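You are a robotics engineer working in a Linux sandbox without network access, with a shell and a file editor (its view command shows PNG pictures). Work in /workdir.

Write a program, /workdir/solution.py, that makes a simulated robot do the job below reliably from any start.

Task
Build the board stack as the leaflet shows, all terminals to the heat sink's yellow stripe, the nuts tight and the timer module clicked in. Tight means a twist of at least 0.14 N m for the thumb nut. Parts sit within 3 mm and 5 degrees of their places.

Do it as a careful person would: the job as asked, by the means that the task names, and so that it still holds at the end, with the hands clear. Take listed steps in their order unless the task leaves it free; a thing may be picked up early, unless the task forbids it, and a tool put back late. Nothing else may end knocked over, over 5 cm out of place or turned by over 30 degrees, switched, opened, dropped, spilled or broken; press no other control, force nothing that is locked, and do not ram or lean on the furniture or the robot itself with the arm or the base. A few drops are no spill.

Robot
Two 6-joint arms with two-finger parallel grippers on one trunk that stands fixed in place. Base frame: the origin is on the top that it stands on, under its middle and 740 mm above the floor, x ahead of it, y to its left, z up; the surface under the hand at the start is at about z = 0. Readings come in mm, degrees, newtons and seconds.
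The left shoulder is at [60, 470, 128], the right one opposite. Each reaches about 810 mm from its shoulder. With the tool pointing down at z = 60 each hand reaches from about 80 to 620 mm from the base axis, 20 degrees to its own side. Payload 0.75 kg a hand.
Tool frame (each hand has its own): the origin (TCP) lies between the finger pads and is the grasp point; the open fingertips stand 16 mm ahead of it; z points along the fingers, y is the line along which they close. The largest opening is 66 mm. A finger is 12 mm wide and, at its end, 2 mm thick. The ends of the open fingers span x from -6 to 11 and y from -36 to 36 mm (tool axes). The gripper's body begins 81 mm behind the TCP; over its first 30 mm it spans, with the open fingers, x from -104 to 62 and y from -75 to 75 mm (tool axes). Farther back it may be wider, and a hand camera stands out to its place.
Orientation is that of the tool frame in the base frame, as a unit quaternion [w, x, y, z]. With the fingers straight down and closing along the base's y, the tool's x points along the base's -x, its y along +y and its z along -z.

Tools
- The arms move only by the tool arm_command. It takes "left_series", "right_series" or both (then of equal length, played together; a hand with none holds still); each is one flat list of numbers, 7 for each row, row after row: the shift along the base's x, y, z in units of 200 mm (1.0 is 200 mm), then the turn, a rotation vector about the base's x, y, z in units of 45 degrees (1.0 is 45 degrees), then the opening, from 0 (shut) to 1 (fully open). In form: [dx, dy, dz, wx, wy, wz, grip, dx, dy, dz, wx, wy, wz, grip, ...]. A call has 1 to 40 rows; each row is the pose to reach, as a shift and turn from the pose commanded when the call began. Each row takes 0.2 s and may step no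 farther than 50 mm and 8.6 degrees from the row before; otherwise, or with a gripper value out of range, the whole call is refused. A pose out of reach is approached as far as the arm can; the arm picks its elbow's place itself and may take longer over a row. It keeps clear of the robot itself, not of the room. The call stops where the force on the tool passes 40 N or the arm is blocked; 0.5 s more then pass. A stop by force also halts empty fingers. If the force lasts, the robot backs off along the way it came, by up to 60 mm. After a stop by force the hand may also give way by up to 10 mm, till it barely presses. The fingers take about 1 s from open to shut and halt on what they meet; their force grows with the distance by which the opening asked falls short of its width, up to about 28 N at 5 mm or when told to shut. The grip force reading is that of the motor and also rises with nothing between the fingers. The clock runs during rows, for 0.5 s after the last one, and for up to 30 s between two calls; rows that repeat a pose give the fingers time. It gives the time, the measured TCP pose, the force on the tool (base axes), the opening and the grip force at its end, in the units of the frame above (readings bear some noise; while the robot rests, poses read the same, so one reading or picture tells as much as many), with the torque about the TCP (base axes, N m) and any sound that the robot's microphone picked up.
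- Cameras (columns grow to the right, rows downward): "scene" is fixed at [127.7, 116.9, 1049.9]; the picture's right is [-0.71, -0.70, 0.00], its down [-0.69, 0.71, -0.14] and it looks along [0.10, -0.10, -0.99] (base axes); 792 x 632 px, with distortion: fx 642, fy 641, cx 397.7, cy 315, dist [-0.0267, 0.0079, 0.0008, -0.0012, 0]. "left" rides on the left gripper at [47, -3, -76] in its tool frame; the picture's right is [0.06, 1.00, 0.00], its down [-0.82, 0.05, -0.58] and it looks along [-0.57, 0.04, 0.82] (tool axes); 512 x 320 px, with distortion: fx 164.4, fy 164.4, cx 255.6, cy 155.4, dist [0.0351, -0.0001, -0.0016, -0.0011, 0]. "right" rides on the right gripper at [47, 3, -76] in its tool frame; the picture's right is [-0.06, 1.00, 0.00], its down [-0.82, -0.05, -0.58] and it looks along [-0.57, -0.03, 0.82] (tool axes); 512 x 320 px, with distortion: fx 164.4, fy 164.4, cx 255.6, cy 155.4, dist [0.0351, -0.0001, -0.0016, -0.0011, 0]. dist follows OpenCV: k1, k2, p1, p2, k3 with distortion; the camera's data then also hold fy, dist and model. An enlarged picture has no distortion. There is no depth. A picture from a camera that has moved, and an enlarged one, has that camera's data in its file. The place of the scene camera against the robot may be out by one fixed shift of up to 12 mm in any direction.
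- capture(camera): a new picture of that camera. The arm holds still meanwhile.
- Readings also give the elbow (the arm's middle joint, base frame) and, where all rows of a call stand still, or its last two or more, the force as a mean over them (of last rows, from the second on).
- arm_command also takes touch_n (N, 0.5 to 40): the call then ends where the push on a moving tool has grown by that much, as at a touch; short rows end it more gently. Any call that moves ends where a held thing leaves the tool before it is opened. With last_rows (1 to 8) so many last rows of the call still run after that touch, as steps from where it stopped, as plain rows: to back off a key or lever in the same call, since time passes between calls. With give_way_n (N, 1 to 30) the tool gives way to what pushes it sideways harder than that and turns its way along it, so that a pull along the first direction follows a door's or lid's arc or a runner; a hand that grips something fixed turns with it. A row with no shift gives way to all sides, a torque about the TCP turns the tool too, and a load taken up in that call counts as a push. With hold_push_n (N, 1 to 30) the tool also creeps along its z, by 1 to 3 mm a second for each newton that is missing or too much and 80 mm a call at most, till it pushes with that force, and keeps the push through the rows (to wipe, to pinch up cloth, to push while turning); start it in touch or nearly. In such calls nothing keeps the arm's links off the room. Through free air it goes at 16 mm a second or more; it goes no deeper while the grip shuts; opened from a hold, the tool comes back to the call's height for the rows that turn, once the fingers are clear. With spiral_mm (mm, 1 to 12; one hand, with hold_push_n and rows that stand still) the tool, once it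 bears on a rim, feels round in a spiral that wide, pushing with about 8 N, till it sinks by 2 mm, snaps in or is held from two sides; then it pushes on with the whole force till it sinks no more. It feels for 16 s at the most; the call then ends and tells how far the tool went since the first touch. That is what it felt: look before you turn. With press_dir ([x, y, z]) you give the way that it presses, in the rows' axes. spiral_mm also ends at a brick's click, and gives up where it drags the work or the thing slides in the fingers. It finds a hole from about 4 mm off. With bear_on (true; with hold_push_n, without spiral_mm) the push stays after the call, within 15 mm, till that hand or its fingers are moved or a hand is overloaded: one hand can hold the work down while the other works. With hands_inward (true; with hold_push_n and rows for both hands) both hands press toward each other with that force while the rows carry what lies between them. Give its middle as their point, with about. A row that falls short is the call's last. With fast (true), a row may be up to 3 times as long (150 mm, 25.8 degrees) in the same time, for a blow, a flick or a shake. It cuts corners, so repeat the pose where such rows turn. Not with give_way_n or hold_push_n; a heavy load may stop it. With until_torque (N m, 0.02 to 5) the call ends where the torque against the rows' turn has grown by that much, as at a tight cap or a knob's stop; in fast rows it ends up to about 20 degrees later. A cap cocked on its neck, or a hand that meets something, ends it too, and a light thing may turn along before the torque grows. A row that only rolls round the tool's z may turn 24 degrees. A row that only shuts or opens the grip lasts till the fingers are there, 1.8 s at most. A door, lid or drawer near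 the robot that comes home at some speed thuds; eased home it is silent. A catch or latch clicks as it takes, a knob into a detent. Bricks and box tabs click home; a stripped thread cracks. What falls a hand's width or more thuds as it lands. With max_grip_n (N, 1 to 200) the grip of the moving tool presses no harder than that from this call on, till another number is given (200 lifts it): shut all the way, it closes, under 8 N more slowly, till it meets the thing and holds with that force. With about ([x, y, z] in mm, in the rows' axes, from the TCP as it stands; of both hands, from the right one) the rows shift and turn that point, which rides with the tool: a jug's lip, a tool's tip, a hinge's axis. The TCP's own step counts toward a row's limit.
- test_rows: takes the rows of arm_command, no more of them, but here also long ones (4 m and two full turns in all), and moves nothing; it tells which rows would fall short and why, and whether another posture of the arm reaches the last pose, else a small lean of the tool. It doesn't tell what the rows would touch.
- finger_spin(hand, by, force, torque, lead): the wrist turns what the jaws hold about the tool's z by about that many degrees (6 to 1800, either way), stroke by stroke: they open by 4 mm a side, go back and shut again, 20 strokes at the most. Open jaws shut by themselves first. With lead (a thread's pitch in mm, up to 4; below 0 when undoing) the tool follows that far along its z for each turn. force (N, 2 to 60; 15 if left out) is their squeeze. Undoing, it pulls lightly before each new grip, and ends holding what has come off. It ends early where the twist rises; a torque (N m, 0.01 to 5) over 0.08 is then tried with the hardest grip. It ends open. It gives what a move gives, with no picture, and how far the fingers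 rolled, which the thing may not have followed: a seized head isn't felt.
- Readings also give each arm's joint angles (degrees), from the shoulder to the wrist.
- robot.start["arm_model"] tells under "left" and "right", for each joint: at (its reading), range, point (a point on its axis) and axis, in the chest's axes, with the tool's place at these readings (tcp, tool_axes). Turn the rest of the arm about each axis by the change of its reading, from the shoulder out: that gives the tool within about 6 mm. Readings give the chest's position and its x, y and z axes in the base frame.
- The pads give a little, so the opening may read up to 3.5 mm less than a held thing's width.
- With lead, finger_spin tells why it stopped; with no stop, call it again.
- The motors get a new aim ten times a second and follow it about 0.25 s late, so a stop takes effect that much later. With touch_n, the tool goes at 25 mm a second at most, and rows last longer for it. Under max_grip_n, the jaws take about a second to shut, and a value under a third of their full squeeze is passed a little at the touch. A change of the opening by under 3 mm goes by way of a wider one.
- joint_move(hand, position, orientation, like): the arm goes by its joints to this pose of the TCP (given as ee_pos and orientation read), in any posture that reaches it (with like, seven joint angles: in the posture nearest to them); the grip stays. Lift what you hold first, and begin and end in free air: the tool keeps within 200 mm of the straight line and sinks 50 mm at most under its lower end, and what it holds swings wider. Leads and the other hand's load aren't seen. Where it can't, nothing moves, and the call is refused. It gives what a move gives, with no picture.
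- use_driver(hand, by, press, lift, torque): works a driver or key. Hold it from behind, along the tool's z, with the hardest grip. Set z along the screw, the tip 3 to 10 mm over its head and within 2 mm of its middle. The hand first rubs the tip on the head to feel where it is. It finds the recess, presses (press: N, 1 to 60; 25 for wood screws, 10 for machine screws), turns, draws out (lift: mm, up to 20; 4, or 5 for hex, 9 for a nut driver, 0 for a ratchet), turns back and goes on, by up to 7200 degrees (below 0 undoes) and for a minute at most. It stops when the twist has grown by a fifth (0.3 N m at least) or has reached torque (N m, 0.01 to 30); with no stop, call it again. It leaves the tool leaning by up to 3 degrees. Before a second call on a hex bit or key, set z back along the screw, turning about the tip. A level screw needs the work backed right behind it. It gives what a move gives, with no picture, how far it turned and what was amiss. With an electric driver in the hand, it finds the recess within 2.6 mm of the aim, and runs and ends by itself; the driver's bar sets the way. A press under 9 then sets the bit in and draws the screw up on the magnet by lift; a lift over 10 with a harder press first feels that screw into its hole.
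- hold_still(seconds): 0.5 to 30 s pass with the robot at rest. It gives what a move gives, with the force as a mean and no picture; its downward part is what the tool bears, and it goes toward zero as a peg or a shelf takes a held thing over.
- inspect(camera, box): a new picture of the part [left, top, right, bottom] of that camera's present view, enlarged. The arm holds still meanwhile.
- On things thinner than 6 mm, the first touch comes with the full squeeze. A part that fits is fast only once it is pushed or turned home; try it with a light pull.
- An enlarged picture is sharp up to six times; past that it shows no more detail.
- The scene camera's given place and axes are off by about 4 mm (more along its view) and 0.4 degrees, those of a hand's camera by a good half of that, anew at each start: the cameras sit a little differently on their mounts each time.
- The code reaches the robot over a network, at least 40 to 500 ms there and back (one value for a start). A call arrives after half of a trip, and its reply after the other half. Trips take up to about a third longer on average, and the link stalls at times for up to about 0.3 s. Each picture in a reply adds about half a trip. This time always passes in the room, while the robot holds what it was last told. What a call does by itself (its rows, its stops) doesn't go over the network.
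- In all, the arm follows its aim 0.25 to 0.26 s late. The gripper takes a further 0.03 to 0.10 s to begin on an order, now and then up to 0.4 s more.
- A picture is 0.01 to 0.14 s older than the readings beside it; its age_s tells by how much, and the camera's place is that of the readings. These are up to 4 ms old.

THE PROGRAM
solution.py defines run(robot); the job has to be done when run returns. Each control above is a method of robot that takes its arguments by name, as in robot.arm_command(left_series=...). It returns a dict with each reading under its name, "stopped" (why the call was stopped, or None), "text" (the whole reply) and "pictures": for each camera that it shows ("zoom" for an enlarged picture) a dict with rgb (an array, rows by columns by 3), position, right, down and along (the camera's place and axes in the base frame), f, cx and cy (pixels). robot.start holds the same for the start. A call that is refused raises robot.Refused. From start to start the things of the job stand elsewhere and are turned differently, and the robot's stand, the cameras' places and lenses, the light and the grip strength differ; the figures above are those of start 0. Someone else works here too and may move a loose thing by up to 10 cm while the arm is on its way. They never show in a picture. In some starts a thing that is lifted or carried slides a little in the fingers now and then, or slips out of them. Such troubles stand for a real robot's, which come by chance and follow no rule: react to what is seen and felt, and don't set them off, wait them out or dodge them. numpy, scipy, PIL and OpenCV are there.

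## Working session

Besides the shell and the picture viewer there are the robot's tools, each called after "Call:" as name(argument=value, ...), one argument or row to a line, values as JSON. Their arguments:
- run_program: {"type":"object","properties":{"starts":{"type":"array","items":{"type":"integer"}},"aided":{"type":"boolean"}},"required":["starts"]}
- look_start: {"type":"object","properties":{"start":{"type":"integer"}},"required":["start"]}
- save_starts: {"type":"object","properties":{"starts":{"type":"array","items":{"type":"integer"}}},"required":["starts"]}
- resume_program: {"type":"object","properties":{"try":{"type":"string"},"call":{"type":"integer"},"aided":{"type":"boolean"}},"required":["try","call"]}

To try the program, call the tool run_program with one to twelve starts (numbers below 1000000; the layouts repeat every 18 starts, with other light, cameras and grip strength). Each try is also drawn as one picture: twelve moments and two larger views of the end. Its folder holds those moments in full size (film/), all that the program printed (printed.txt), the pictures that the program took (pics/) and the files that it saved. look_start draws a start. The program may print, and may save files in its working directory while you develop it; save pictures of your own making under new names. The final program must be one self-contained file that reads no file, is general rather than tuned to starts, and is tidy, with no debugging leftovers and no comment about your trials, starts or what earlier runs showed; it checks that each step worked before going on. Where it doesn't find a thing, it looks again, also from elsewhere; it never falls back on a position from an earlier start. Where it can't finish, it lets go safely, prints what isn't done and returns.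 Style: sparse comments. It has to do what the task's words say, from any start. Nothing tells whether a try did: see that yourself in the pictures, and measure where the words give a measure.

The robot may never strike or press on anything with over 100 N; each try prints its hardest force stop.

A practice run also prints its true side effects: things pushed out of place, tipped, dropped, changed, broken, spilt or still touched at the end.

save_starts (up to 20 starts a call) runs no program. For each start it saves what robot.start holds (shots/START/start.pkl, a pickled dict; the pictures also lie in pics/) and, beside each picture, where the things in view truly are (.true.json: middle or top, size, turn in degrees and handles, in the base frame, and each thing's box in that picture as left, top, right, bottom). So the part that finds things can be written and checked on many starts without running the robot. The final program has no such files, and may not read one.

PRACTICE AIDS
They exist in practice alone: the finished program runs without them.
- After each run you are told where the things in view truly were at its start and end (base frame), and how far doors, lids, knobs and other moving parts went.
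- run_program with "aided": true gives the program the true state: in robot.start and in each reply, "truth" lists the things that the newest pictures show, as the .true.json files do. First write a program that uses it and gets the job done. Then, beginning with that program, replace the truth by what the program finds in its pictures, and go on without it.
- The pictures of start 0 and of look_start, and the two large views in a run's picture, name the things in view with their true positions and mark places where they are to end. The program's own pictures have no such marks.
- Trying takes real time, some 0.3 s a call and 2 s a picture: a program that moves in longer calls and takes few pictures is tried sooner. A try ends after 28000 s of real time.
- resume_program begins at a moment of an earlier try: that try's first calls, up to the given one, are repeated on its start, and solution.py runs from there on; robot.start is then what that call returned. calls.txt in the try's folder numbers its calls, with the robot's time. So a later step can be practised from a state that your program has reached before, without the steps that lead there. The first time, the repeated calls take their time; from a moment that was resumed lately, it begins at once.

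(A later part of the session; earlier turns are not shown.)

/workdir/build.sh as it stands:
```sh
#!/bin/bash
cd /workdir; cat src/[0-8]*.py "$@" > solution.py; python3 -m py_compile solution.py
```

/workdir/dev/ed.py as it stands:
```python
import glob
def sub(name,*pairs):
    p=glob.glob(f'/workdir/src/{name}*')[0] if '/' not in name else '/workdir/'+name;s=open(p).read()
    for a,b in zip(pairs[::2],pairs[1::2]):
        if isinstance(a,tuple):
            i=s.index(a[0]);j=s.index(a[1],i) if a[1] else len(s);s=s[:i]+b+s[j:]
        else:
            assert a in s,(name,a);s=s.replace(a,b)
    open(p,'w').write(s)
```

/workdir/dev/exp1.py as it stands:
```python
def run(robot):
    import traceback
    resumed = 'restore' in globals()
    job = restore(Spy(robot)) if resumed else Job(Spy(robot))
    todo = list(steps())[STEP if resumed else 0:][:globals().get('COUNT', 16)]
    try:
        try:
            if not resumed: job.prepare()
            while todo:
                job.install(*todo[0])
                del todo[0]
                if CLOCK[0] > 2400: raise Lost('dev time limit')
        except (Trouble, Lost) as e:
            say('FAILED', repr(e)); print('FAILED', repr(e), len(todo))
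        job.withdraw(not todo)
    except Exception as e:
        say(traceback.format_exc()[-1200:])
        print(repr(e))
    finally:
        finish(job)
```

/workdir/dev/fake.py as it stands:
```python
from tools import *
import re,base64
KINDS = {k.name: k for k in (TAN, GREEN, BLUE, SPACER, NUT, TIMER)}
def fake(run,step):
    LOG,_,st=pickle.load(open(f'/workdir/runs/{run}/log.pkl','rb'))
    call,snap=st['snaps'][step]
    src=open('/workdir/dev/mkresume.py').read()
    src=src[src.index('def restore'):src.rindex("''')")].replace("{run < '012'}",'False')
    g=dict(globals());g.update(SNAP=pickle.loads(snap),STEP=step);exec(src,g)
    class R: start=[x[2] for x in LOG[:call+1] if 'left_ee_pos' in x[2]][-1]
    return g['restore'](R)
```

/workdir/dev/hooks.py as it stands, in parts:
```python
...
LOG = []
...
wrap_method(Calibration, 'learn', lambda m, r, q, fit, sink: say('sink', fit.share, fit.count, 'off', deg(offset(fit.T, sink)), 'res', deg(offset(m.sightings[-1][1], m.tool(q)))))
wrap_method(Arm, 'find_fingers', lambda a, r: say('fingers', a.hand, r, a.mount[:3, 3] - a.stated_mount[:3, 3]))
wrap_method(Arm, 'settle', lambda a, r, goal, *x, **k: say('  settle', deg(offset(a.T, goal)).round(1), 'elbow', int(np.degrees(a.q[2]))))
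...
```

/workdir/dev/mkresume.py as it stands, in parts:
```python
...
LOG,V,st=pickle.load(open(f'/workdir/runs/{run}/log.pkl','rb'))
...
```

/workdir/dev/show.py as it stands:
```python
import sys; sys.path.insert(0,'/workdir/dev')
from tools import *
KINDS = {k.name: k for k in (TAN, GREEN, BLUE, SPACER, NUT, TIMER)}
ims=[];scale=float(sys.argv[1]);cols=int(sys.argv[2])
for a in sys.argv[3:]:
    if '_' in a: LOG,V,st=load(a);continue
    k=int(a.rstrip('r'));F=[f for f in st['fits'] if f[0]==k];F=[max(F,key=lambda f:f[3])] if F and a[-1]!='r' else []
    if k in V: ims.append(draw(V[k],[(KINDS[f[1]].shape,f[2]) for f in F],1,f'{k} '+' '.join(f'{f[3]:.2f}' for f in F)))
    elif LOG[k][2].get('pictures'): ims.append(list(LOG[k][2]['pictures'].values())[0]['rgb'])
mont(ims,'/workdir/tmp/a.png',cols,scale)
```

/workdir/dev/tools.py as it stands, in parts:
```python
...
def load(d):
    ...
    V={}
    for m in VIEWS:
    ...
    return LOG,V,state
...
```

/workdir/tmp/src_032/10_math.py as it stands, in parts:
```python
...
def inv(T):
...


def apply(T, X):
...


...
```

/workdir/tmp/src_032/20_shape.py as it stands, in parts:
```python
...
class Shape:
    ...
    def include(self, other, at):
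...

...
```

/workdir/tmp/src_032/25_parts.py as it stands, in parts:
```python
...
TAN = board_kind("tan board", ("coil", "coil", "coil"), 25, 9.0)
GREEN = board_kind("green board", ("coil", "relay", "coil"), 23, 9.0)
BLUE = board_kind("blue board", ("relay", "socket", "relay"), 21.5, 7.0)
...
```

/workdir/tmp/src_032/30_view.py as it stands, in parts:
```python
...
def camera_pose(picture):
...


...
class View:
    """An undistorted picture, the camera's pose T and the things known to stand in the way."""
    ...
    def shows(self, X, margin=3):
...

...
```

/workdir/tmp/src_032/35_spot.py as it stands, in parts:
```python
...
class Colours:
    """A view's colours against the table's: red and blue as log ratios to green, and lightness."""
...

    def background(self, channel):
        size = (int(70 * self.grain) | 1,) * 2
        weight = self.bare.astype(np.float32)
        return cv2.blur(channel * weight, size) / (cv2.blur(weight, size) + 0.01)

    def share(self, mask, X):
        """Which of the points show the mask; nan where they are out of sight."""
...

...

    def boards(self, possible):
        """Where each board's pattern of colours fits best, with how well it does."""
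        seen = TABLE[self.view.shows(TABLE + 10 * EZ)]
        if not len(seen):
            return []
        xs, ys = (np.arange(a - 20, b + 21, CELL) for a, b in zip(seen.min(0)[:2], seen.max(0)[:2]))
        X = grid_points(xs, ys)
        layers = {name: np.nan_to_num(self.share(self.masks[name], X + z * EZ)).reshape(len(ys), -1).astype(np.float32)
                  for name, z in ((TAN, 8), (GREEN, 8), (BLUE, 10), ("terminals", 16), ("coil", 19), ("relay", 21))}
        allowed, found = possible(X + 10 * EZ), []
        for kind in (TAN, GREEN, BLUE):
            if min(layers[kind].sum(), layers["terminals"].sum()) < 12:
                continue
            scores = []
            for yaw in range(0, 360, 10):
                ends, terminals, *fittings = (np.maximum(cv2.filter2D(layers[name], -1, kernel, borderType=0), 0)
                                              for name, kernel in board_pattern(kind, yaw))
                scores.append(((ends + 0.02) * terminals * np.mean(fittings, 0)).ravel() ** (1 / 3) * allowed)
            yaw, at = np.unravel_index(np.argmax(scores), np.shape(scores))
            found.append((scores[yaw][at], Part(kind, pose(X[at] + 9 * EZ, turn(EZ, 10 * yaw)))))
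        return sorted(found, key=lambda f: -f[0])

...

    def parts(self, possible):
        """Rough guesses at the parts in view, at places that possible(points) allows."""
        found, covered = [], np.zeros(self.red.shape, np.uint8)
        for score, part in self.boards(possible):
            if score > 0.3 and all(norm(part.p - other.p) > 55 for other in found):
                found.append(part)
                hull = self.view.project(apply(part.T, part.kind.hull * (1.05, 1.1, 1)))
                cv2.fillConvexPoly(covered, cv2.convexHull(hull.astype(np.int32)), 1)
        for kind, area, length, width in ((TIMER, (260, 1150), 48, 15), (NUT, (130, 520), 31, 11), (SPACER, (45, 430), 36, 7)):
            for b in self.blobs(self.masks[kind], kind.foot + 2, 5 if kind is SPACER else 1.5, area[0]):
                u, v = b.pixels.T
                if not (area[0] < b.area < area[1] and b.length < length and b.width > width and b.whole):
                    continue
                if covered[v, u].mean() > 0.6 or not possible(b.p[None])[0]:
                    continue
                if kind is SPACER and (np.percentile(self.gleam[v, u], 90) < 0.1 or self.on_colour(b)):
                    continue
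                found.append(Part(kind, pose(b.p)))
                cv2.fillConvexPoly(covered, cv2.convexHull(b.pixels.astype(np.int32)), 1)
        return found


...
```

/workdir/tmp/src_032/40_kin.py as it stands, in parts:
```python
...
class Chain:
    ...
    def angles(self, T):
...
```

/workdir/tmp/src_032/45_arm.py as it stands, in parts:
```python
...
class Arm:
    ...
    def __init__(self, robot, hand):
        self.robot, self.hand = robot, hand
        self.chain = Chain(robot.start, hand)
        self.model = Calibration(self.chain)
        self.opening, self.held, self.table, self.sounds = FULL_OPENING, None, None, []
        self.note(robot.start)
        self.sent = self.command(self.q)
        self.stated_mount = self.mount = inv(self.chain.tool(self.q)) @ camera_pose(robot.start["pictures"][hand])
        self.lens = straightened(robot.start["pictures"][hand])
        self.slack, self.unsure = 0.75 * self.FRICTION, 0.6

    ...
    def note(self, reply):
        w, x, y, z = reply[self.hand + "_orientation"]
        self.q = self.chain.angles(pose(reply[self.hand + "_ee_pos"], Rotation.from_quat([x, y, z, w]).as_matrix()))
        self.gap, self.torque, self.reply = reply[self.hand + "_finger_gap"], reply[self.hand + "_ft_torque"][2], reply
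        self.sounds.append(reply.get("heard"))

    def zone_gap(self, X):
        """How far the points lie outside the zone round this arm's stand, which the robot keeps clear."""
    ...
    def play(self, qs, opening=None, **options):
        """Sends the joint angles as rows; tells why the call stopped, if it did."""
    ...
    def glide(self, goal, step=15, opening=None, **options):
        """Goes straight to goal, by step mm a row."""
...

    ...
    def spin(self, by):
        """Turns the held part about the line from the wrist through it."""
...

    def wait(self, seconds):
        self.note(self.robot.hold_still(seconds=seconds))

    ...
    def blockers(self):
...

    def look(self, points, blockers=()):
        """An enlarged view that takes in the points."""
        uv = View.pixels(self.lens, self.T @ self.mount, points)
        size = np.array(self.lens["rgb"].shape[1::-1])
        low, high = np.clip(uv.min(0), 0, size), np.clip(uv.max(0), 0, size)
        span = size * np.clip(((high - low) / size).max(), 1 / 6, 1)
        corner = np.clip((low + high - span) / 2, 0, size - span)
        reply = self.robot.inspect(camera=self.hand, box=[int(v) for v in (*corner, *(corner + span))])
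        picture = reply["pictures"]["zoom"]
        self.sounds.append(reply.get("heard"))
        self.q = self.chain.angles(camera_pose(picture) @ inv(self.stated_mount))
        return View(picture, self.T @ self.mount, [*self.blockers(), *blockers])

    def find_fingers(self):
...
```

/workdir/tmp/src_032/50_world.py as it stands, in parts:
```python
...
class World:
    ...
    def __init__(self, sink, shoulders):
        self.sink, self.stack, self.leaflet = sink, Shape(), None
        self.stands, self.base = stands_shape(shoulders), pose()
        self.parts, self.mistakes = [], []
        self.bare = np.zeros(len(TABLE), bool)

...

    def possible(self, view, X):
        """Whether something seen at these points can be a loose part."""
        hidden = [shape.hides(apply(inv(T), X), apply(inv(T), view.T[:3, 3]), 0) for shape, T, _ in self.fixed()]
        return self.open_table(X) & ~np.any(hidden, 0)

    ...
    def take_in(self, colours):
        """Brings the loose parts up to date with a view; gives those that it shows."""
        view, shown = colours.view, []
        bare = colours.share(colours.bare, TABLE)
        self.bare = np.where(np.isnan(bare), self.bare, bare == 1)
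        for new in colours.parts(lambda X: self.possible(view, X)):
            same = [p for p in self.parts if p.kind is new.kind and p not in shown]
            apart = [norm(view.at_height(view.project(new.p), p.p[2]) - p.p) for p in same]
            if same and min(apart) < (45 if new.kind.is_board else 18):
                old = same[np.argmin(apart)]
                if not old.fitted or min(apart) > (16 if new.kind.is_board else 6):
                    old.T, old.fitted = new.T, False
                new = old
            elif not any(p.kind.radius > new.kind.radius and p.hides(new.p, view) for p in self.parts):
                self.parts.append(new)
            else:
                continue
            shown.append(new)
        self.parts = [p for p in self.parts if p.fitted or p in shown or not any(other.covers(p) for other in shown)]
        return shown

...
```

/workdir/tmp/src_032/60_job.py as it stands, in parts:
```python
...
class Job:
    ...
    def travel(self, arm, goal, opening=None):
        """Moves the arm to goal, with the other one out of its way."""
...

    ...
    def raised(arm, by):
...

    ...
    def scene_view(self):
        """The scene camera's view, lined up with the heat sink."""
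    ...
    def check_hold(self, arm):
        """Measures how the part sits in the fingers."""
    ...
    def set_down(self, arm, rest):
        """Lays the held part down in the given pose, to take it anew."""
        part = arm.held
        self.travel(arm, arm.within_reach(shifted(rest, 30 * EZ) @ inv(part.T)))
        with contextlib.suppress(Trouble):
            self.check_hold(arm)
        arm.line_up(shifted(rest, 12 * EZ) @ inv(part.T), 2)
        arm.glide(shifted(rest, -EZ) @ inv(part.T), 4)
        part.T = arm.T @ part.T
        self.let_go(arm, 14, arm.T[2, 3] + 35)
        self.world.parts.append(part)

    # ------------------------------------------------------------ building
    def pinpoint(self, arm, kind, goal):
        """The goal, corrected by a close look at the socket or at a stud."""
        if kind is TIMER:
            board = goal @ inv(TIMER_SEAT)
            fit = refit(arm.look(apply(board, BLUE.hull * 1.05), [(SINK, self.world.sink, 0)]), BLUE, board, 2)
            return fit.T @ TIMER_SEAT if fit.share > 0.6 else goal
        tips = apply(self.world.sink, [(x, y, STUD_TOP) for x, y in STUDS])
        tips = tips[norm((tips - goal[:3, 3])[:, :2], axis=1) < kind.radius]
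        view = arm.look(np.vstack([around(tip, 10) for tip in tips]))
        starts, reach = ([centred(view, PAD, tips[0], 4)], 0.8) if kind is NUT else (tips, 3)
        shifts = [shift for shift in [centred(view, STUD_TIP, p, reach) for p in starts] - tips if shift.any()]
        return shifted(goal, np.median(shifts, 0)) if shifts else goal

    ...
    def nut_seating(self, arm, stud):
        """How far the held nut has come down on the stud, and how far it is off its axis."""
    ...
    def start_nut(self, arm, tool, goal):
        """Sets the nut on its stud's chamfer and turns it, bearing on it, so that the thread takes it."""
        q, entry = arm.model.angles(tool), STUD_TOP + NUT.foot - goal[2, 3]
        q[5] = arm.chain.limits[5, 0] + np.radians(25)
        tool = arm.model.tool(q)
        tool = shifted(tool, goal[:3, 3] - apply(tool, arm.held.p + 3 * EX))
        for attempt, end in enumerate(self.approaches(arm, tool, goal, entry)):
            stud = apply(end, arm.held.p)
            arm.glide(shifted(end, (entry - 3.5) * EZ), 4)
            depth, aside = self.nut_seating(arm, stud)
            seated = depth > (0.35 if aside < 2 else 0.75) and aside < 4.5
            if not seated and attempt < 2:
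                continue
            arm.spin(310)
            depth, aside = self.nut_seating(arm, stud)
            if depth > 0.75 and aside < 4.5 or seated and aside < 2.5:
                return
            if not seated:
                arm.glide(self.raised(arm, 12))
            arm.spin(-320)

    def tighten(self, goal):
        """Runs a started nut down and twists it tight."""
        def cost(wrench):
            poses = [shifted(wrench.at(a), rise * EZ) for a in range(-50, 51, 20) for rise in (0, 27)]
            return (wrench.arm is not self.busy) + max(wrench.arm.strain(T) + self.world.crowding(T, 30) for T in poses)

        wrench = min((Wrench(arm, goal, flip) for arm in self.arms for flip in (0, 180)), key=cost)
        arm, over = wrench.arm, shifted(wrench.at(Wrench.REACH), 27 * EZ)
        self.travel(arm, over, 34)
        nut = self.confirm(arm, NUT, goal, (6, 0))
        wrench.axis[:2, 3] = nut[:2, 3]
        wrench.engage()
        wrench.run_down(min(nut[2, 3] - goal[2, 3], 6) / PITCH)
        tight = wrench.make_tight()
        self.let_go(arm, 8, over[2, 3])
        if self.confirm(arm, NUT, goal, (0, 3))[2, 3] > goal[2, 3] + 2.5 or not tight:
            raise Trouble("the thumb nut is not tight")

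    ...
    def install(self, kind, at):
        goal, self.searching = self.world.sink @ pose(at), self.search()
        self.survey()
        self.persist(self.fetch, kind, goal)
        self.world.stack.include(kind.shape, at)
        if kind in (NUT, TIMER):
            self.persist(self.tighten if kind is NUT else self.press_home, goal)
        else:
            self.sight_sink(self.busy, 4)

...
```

```bash
cd /workdir && python3 dev/show.py 0.9 3 032_start50 558r 562r 564r 566r 568r 570r 634r 636r 638r
```

```text
(no output)
```

View /workdir/tmp/a.png

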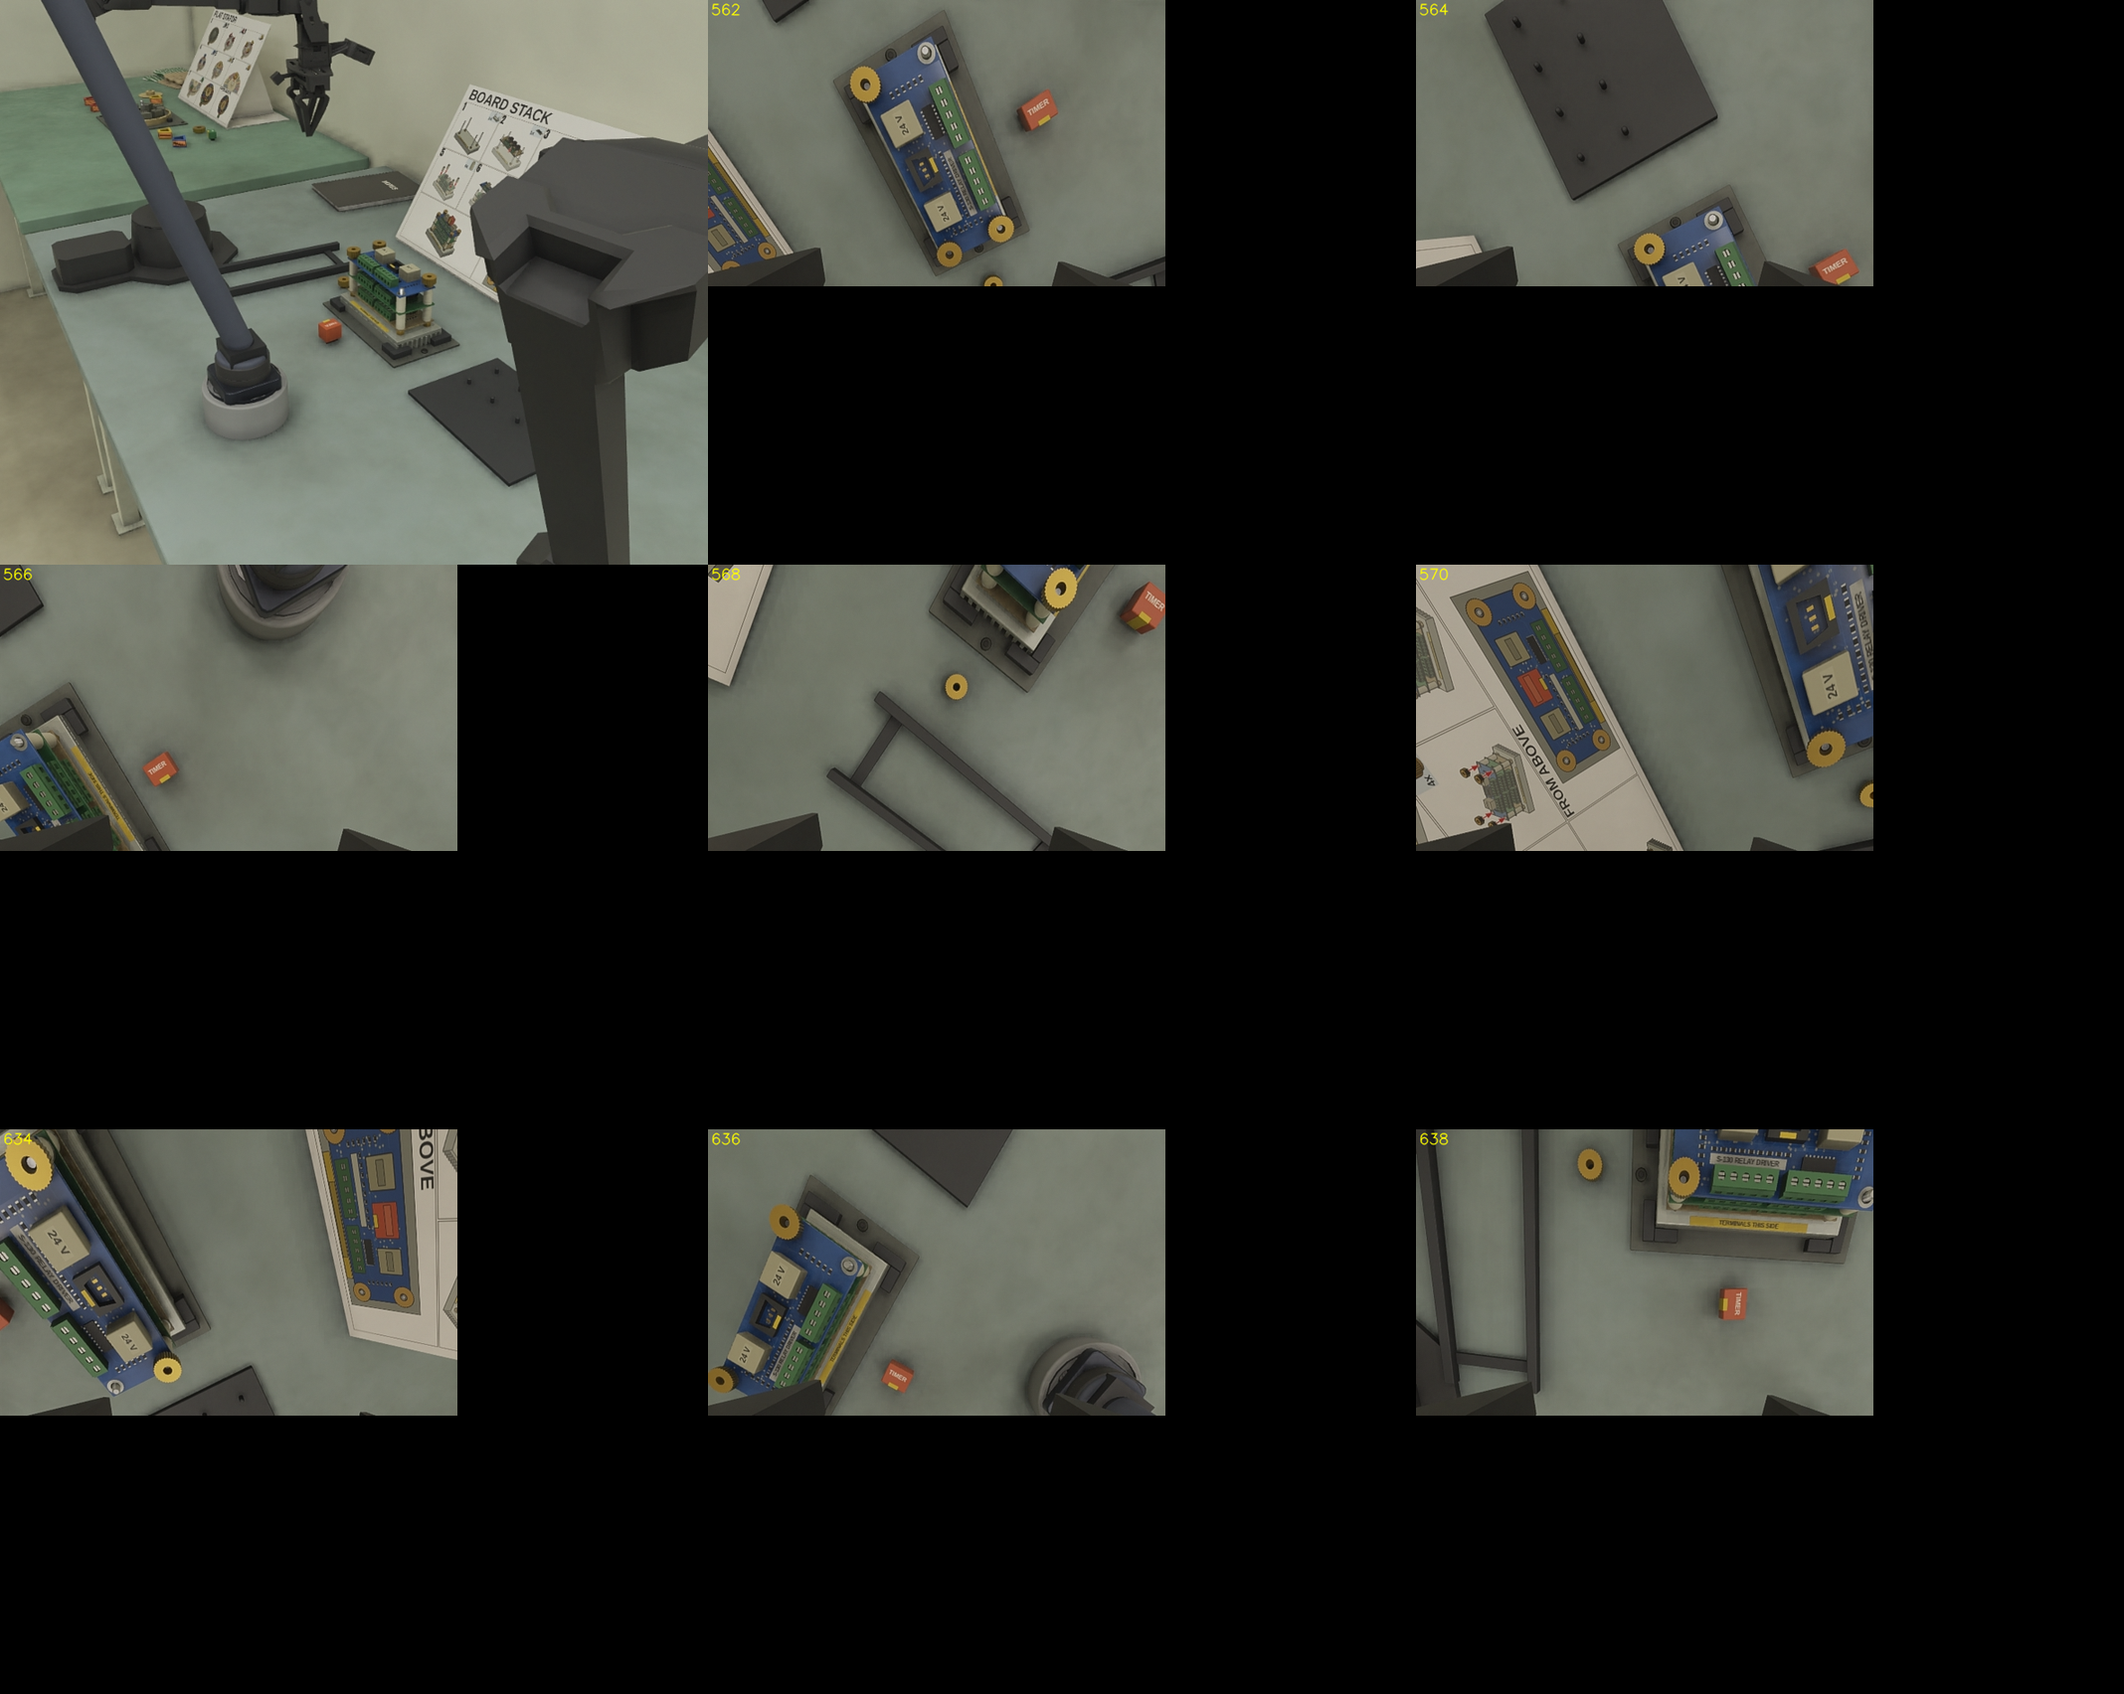

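```bash
cd /workdir && sed -n 150,160p src/35_spot.py; sed -n '/^class Kind/,$p' src/25_parts.py; cat dev/mkresume.py; cat dev/lint.py | head -30
```

```text
            scores = []
            for yaw in range(0, 360, 10):
                ends, terminals, *fittings = (np.maximum(cv2.filter2D(layers[name], -1, kernel, borderType=0), 0)
                                              for name, kernel in board_pattern(kind, yaw))
                scores.append(((ends + 0.02) * terminals * np.mean(fittings, 0)).ravel() ** (1 / 3) * allowed)
            yaw, at = np.unravel_index(np.argmax(scores), np.shape(scores))
            found.append((scores[yaw][at], Part(kind, pose(X[at] + 9 * EZ, turn(EZ, 10 * yaw)))))
        return sorted(found, key=lambda f: -f[0])

    def board_poses(self, kind, guess):
        """Poses near the guess, however turned, that best match the board's colours: a search by trial and refinement."""
class Kind:
    """A sort of part: its box from low to high, the point where the pads take it, its widths
    along x and y at that point, and the room that the open fingers leave round it."""

    def __init__(self, name, shape, low, high, grip, widths, room, fittings=()):
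        self.name, self.shape, self.widths, self.room, self.fittings = name, shape, widths, room, fittings
        self.grip, self.foot, self.top = np.array(grip, float), -low[2], high[2]
        self.is_board, self.is_round = bool(fittings), widths[0] == widths[1]
        self.spins = range(0, 360, 15 if self.is_round else 180 if self.is_board else 90)
        grid = np.array(list(itertools.product(*(np.linspace(a, b, 2 + int((b - a) / 12))
                                                 for a, b in zip(low, high)))))
        if self.is_round:
            grid = np.array([turn(EZ, a) @ (high[0], 0, z) for a in range(0, 360, 30) for z in (low[2], high[2])])
        self.hull, self.radius = grid, norm(grid, axis=1).max()

    def width(self, direction):
        return self.widths[int(abs(direction[1]) > abs(direction[0]))]


def board_kind(name, fittings, far_face, height):
    return Kind(name, board_shape(fittings), (-70, -29, -PCB), (70, 29, 16),
                (0, (far_face - 26.6) / 2, height), (140, far_face + 26.6), 18, fittings)


SINK, STUD_TIP, PAD, LEAFLET, WALL = sink_shape(), stud_tip_shape(), pad_shape(), leaflet_shape(), wall_shape()
TAN = board_kind("tan board", ("coil", "coil", "coil"), 25, 9.0)
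GREEN = board_kind("green board", ("coil", "relay", "coil"), 23, 9.0)
BLUE = board_kind("blue board", ("relay", "socket", "relay"), 21.5, 7.0)
SPACER = Kind("spacer", spacer_shape(), (-6, -6, -12), (6, 6, 12), (0, 0, 4), (12, 12), 16)
NUT = Kind("thumb nut", nut_shape(), (-10, -10, -7), (10, 10, 7), (0, 0, 4), (20, 20), 14)
TIMER = Kind("timer module", timer_shape(), (-13, -10.5, -14), (13, 10.5, 14), (0, 0, 5), (26, 21), 20)


class Part:
    def __init__(self, kind, T):
        self.kind, self.T, self.home = kind, T, T
        self.fitted, self.tries, self.bad_holds = False, 0, []

    @property
    def p(self):
        return self.T[:3, 3]

    def covers(self, other):
        """Whether the other part would lie inside this one."""
        return self.kind.shape.depth(apply(inv(self.T), [other.p]))[0] < 5

    def hides(self, p, view):
        """Whether the part is on the view's line of sight through p."""
        eye, beyond = apply(inv(self.T), [view.T[:3, 3], view.at_height(view.project(p), -5)])
        return self.kind.shape.hides(beyond[None], eye, 3)[0]


import sys,pickle,base64
run,step=sys.argv[1],int(sys.argv[2])
LOG,V,st=pickle.load(open(f'/workdir/runs/{run}/log.pkl','rb'))
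call,snap=st['snaps'][step]
print('resume at call',call+st.get('base',0))
open('/workdir/tmp/snap.py','w').write(f'''
import base64
SNAP, STEP = pickle.loads(base64.b64decode({base64.b64encode(snap)!r})), {step}
def restore(robot):
    job = Job.__new__(Job)
    job.robot, job.arms = robot, []
    for hand, (x, sightings, mount, stated, table, sent, opening, lens, chain) in zip(HANDS, SNAP['arms']):
        a = Arm.__new__(Arm)
        a.robot, a.hand, a.chain = robot, hand, Chain.__new__(Chain)
        a.chain.__dict__.update(chain)
        a.model = Calibration(a.chain)
        a.model.x, a.model.sightings = x, sightings
        a.model.stand, a.model.tip = a.model.ends(x)
        a.mount, a.stated_mount, a.table, a.sent, a.opening, a.held, a.slack = mount, stated, table, sent, opening, None, 0.75 * a.FRICTION
        a.lens = dict(lens, rgb=np.zeros((320, 512, 3), np.uint8))
        a.sounds = []; a.unsure = 0.2; a.note(robot.start)
        if {run < '012'}: a.sent = a.command(a.chain.angles(a.sent) + np.radians([0, -0.5, 0.5, 0, 0, 0]))
        job.arms.append(a)
    w = job.world = World(SNAP['sink'], [a.chain.shoulder for a in job.arms])
    w.leaflet, w.bare = SNAP['leaflet'], np.unpackbits(SNAP['bare'])[:len(TABLE)].astype(bool)
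    for name, T, fitted in SNAP['parts']:
        p = Part(KINDS[name], T); p.fitted = fitted; w.parts.append(p)
    for kind, at in list(steps())[:STEP]:
        w.stack.include(kind.shape, at)
    job.planner = Planner(w, job.arms)
    job.busy = SNAP['busy'] and job.arms[HANDS.index(SNAP['busy'])]
    job.clicked = False; job.overview = None; job.focus = w.sink[:3, 3]; job.last_try = None; job.searching = iter(()); w.base = SNAP.get('base', pose())
    return job
''')
import ast,sys,builtins,symtable
src=open(sys.argv[1] if len(sys.argv)>1 else '/workdir/solution.py').read();tree=ast.parse(src)
defs={}
for n in ast.walk(tree):
    if isinstance(n,ast.ClassDef):
        for m in n.body:
            if isinstance(m,ast.FunctionDef):
                st=any(getattr(d,'id','')=='staticmethod' for d in m.decorator_list)
                defs.setdefault(n.name if m.name=='__init__' else '.'+m.name,[]).append((m,0 if st else 1))
for n in tree.body:
    if isinstance(n,ast.FunctionDef): defs.setdefault(n.name,[]).append((n,0))
def ok(c,f,skip):
    a=f.args;names=[x.arg for x in a.args][skip:];need=len(names)-len(a.defaults)
    if any(isinstance(x,ast.Starred) for x in c.args): return True
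    if len(c.args)>len(names) and not a.vararg: return False
    kws=[k.arg for k in c.keywords if k.arg]
    if not a.kwarg and any(k not in names for k in kws): return False
    return all(n in kws for n in names[len(c.args):need])
for c in ast.walk(tree):
    if isinstance(c,ast.Call):
        name='.'+c.func.attr if isinstance(c.func,ast.Attribute) else getattr(c.func,'id',None)
        if isinstance(c.func,ast.Attribute) and getattr(c.func.value,'id','') in('np','cv2'): continue
        if name in defs and not any(ok(c,*d) for d in defs[name]): print('ARGS',c.lineno,ast.unparse(c)[:100])
top=symtable.symtable(src,'x','exec');G={s.get_name() for s in top.get_symbols() if s.is_assigned() or s.is_imported() or s.is_namespace()}|set(dir(builtins));used=set()
def walk(t):
    for s in t.get_symbols():
        if s.is_referenced() and (s.is_global() or t is top):
            used.add(s.get_name())
            if s.get_name() not in G: print('UNDEF',t.get_name(),s.get_name())
    for c in t.get_children(): walk(c)
```

```bash
cd /workdir && cat > tmp/e1.py <<'EOF'
import sys; sys.path.insert(0,'dev')
from ed import sub
sub('45',
"        self.stated_mount = self.mount = inv(", "        self.mount = inv(",
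'''        picture = reply["pictures"]["zoom"]
        self.sounds.append(reply.get("heard"))
        self.q = self.chain.angles(camera_pose(picture) @ inv(self.stated_mount))
        return View(picture, self.T @ self.mount, [*self.blockers(), *blockers])
''','''        self.sounds.append(reply.get("heard"))
        return View(reply["pictures"]["zoom"], self.T @ self.mount, [*self.blockers(), *blockers])
''',
'''    def wait(self, seconds):
''','''    def relax(self):
        self.play([self.q])

    def wait(self, seconds):
''')
sub('60',
'''        """The goal, corrected by a close look at the socket or at a stud."""
''','''        """The goal, corrected by a close look at the socket or at a stud."""
        arm.wait(0.5)
''',
'''        self.check_hold(arm)
        p = apply(arm.T, arm.held.p)
''','''        try:
            self.check_hold(arm)
        except Trouble:
            return 0, np.inf
        arm.wait(0.5)
        p = apply(arm.T, arm.held.p)
''',
"arm.chain.limits[5, 0] + np.radians(25)","arm.chain.limits[5, 0] + np.radians(38)",
('            if not seated and attempt < 2:','    def tighten'),
'''            turned = 300 if seated or attempt > 1 else 0
            if turned:
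                arm.spin(turned)
                depth, aside = self.nut_seating(arm, stud)
                if depth > 0.75 and aside < 4.5 or seated and aside < 2.5:
                    return
            # Turn back before lifting: a nut that the thread has caught would take the heat sink along.
            arm.relax()
            arm.spin(-turned - 30)
            arm.glide(self.raised(arm, 12), 6)

''',
'''        self.travel(arm, over, 34)
        nut = self''','''        self.travel(arm, over, 34)
        arm.wait(0.5)
        nut = self''',
"        self.world.stack.include(kind.shape, at)\n","        self.world.add_to_stack(kind, at)\n")
sub('50',
"        self.parts, self.mistakes = [], []\n","        self.parts, self.mistakes, self.loose_boards = [], [], [TAN, GREEN, BLUE]\n",
'''    def possible(self, view, X):''','''    def add_to_stack(self, kind, at):
        self.stack.include(kind.shape, at)
        if kind.is_board:
            self.loose_boards.remove(kind)
            self.parts = [p for p in self.parts if p.kind is not kind]

    def possible(self, view, X):''',
'''        for new in colours.parts(lambda X: self.possible(view, X)):
''','''        self.parts = [p for p in self.parts if p.fitted or not (p.kind.is_board and colours.bare_under(p))]
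        for new in colours.parts(self.loose_boards, lambda X: self.possible(view, X)):
''')
sub('35',
"    def boards(self, possible):","    def boards(self, kinds, possible):",
"        for kind in (TAN, GREEN, BLUE):\n            if min(layers","        for kind in kinds:\n            if min(layers",
'''    def parts(self, possible):
        """Rough guesses at the parts in view, at places that possible(points) allows."""''',
'''    def parts(self, boards, possible):
        """Rough guesses at the small parts and these boards, at places that possible(points) allows."""''',
"in self.boards(possible):","in self.boards(boards, possible):",
'''    def background(self, channel):''','''    def bare_under(self, part):
        """Whether bare table shows where most of the part should be."""
        X = apply(part.T, part.kind.hull * (0.8, 0.6, 0))
        return np.nansum(self.share(self.bare, X)) > 0.5 * len(X)

    def background(self, channel):''')
sub('dev/hooks.py',"a.mount[:3, 3] - a.stated_mount[:3, 3]","a.mount[:3, 3]","a.mount, a.stated_mount, a.table","a.mount, a.mount, a.table")
sub('dev/mkresume.py',"w.stack.include(kind.shape, at)","w.add_to_stack(kind, at)")
EOF
python3 tmp/e1.py && ./build.sh && python3 dev/lint.py; cat > tmp/t7.py <<'EOF'
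import sys; sys.path.insert(0,'/workdir/dev')
from fake import *
# bare share under true boards, in all views of steps 1..9
for d in sorted(glob.glob('/workdir/runs/032*')):
    run=os.path.basename(d);LOG,V,st=load(run);j=fake(run,1);out=[]
    c0,c1=st['snaps'][0][0],st['snaps'][5][0]
    for p in j.world.parts:
        if not p.kind.is_board: continue
        S=[]
        for c,v in V.items():
            if c0<c<c1:
                X = apply(p.T, p.kind.hull * (0.8, 0.6, 0))
                if v.shows(X).mean()>0.3:
                    col=Colours(v,v.m['table']);S.append(np.nansum(col.share(col.bare,X))/len(X))
        for c in range(c0,c1):
            if LOG[c][0]=='capture':
                j.robot.capture=lambda camera: LOG[c][2]
                col=j.scene_view();X = apply(p.T, p.kind.hull * (0.8, 0.6, 0));S.append(-np.nansum(col.share(col.bare,X))/len(X));break
        out.append(f'{p.kind.name[:3]}{p.p[:2].round()} {np.array(S)}')
    print(run,*out)
EOF
python3 tmp/t7.py
```

```text
unused globals ['run']
unused attrs ['__lt__']
unknown attrs ['FIRM', 'LIGHT', 'LOOSE', 'REACH']
long lines 26
032_start48 gre[  0. 252.] [-0.01]
032_start50 blu[200. 336.] [-0.01]
032_start51 gre[ 92. 304.] [-0.14] blu[252. 240.] [ 0.03  0.01 -0.03]
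032_start52 gre[268. 372.] [-0.]
032_start53 gre[196. 352.] [ 0.04  0.12 -0.  ] blu[440. 128.] [ 0.    0.03 -0.04]
032_start54 blu[344. 404.] [-0.03] gre[200. 312.] [-0.15]
032_start55 blu[196. 260.] [ 0.03 -0.03] gre[ 64. 212.] [-0.09]
032_start56 gre[168.  56.] [ 0.04  0.03 -0.03]
032_start57
032_start58 blu[124. 252.] [-0.03]
032_start59 blu[252. 268.] [-0.01]
032_start60 blu[320. 476.] [-0.05] gre[252. 324.] [ 0.03  0.03 -0.08]
```

```bash
cd /workdir && ./build.sh dev/hooks.py dev/exp1.py
```

```text
(no output)
```

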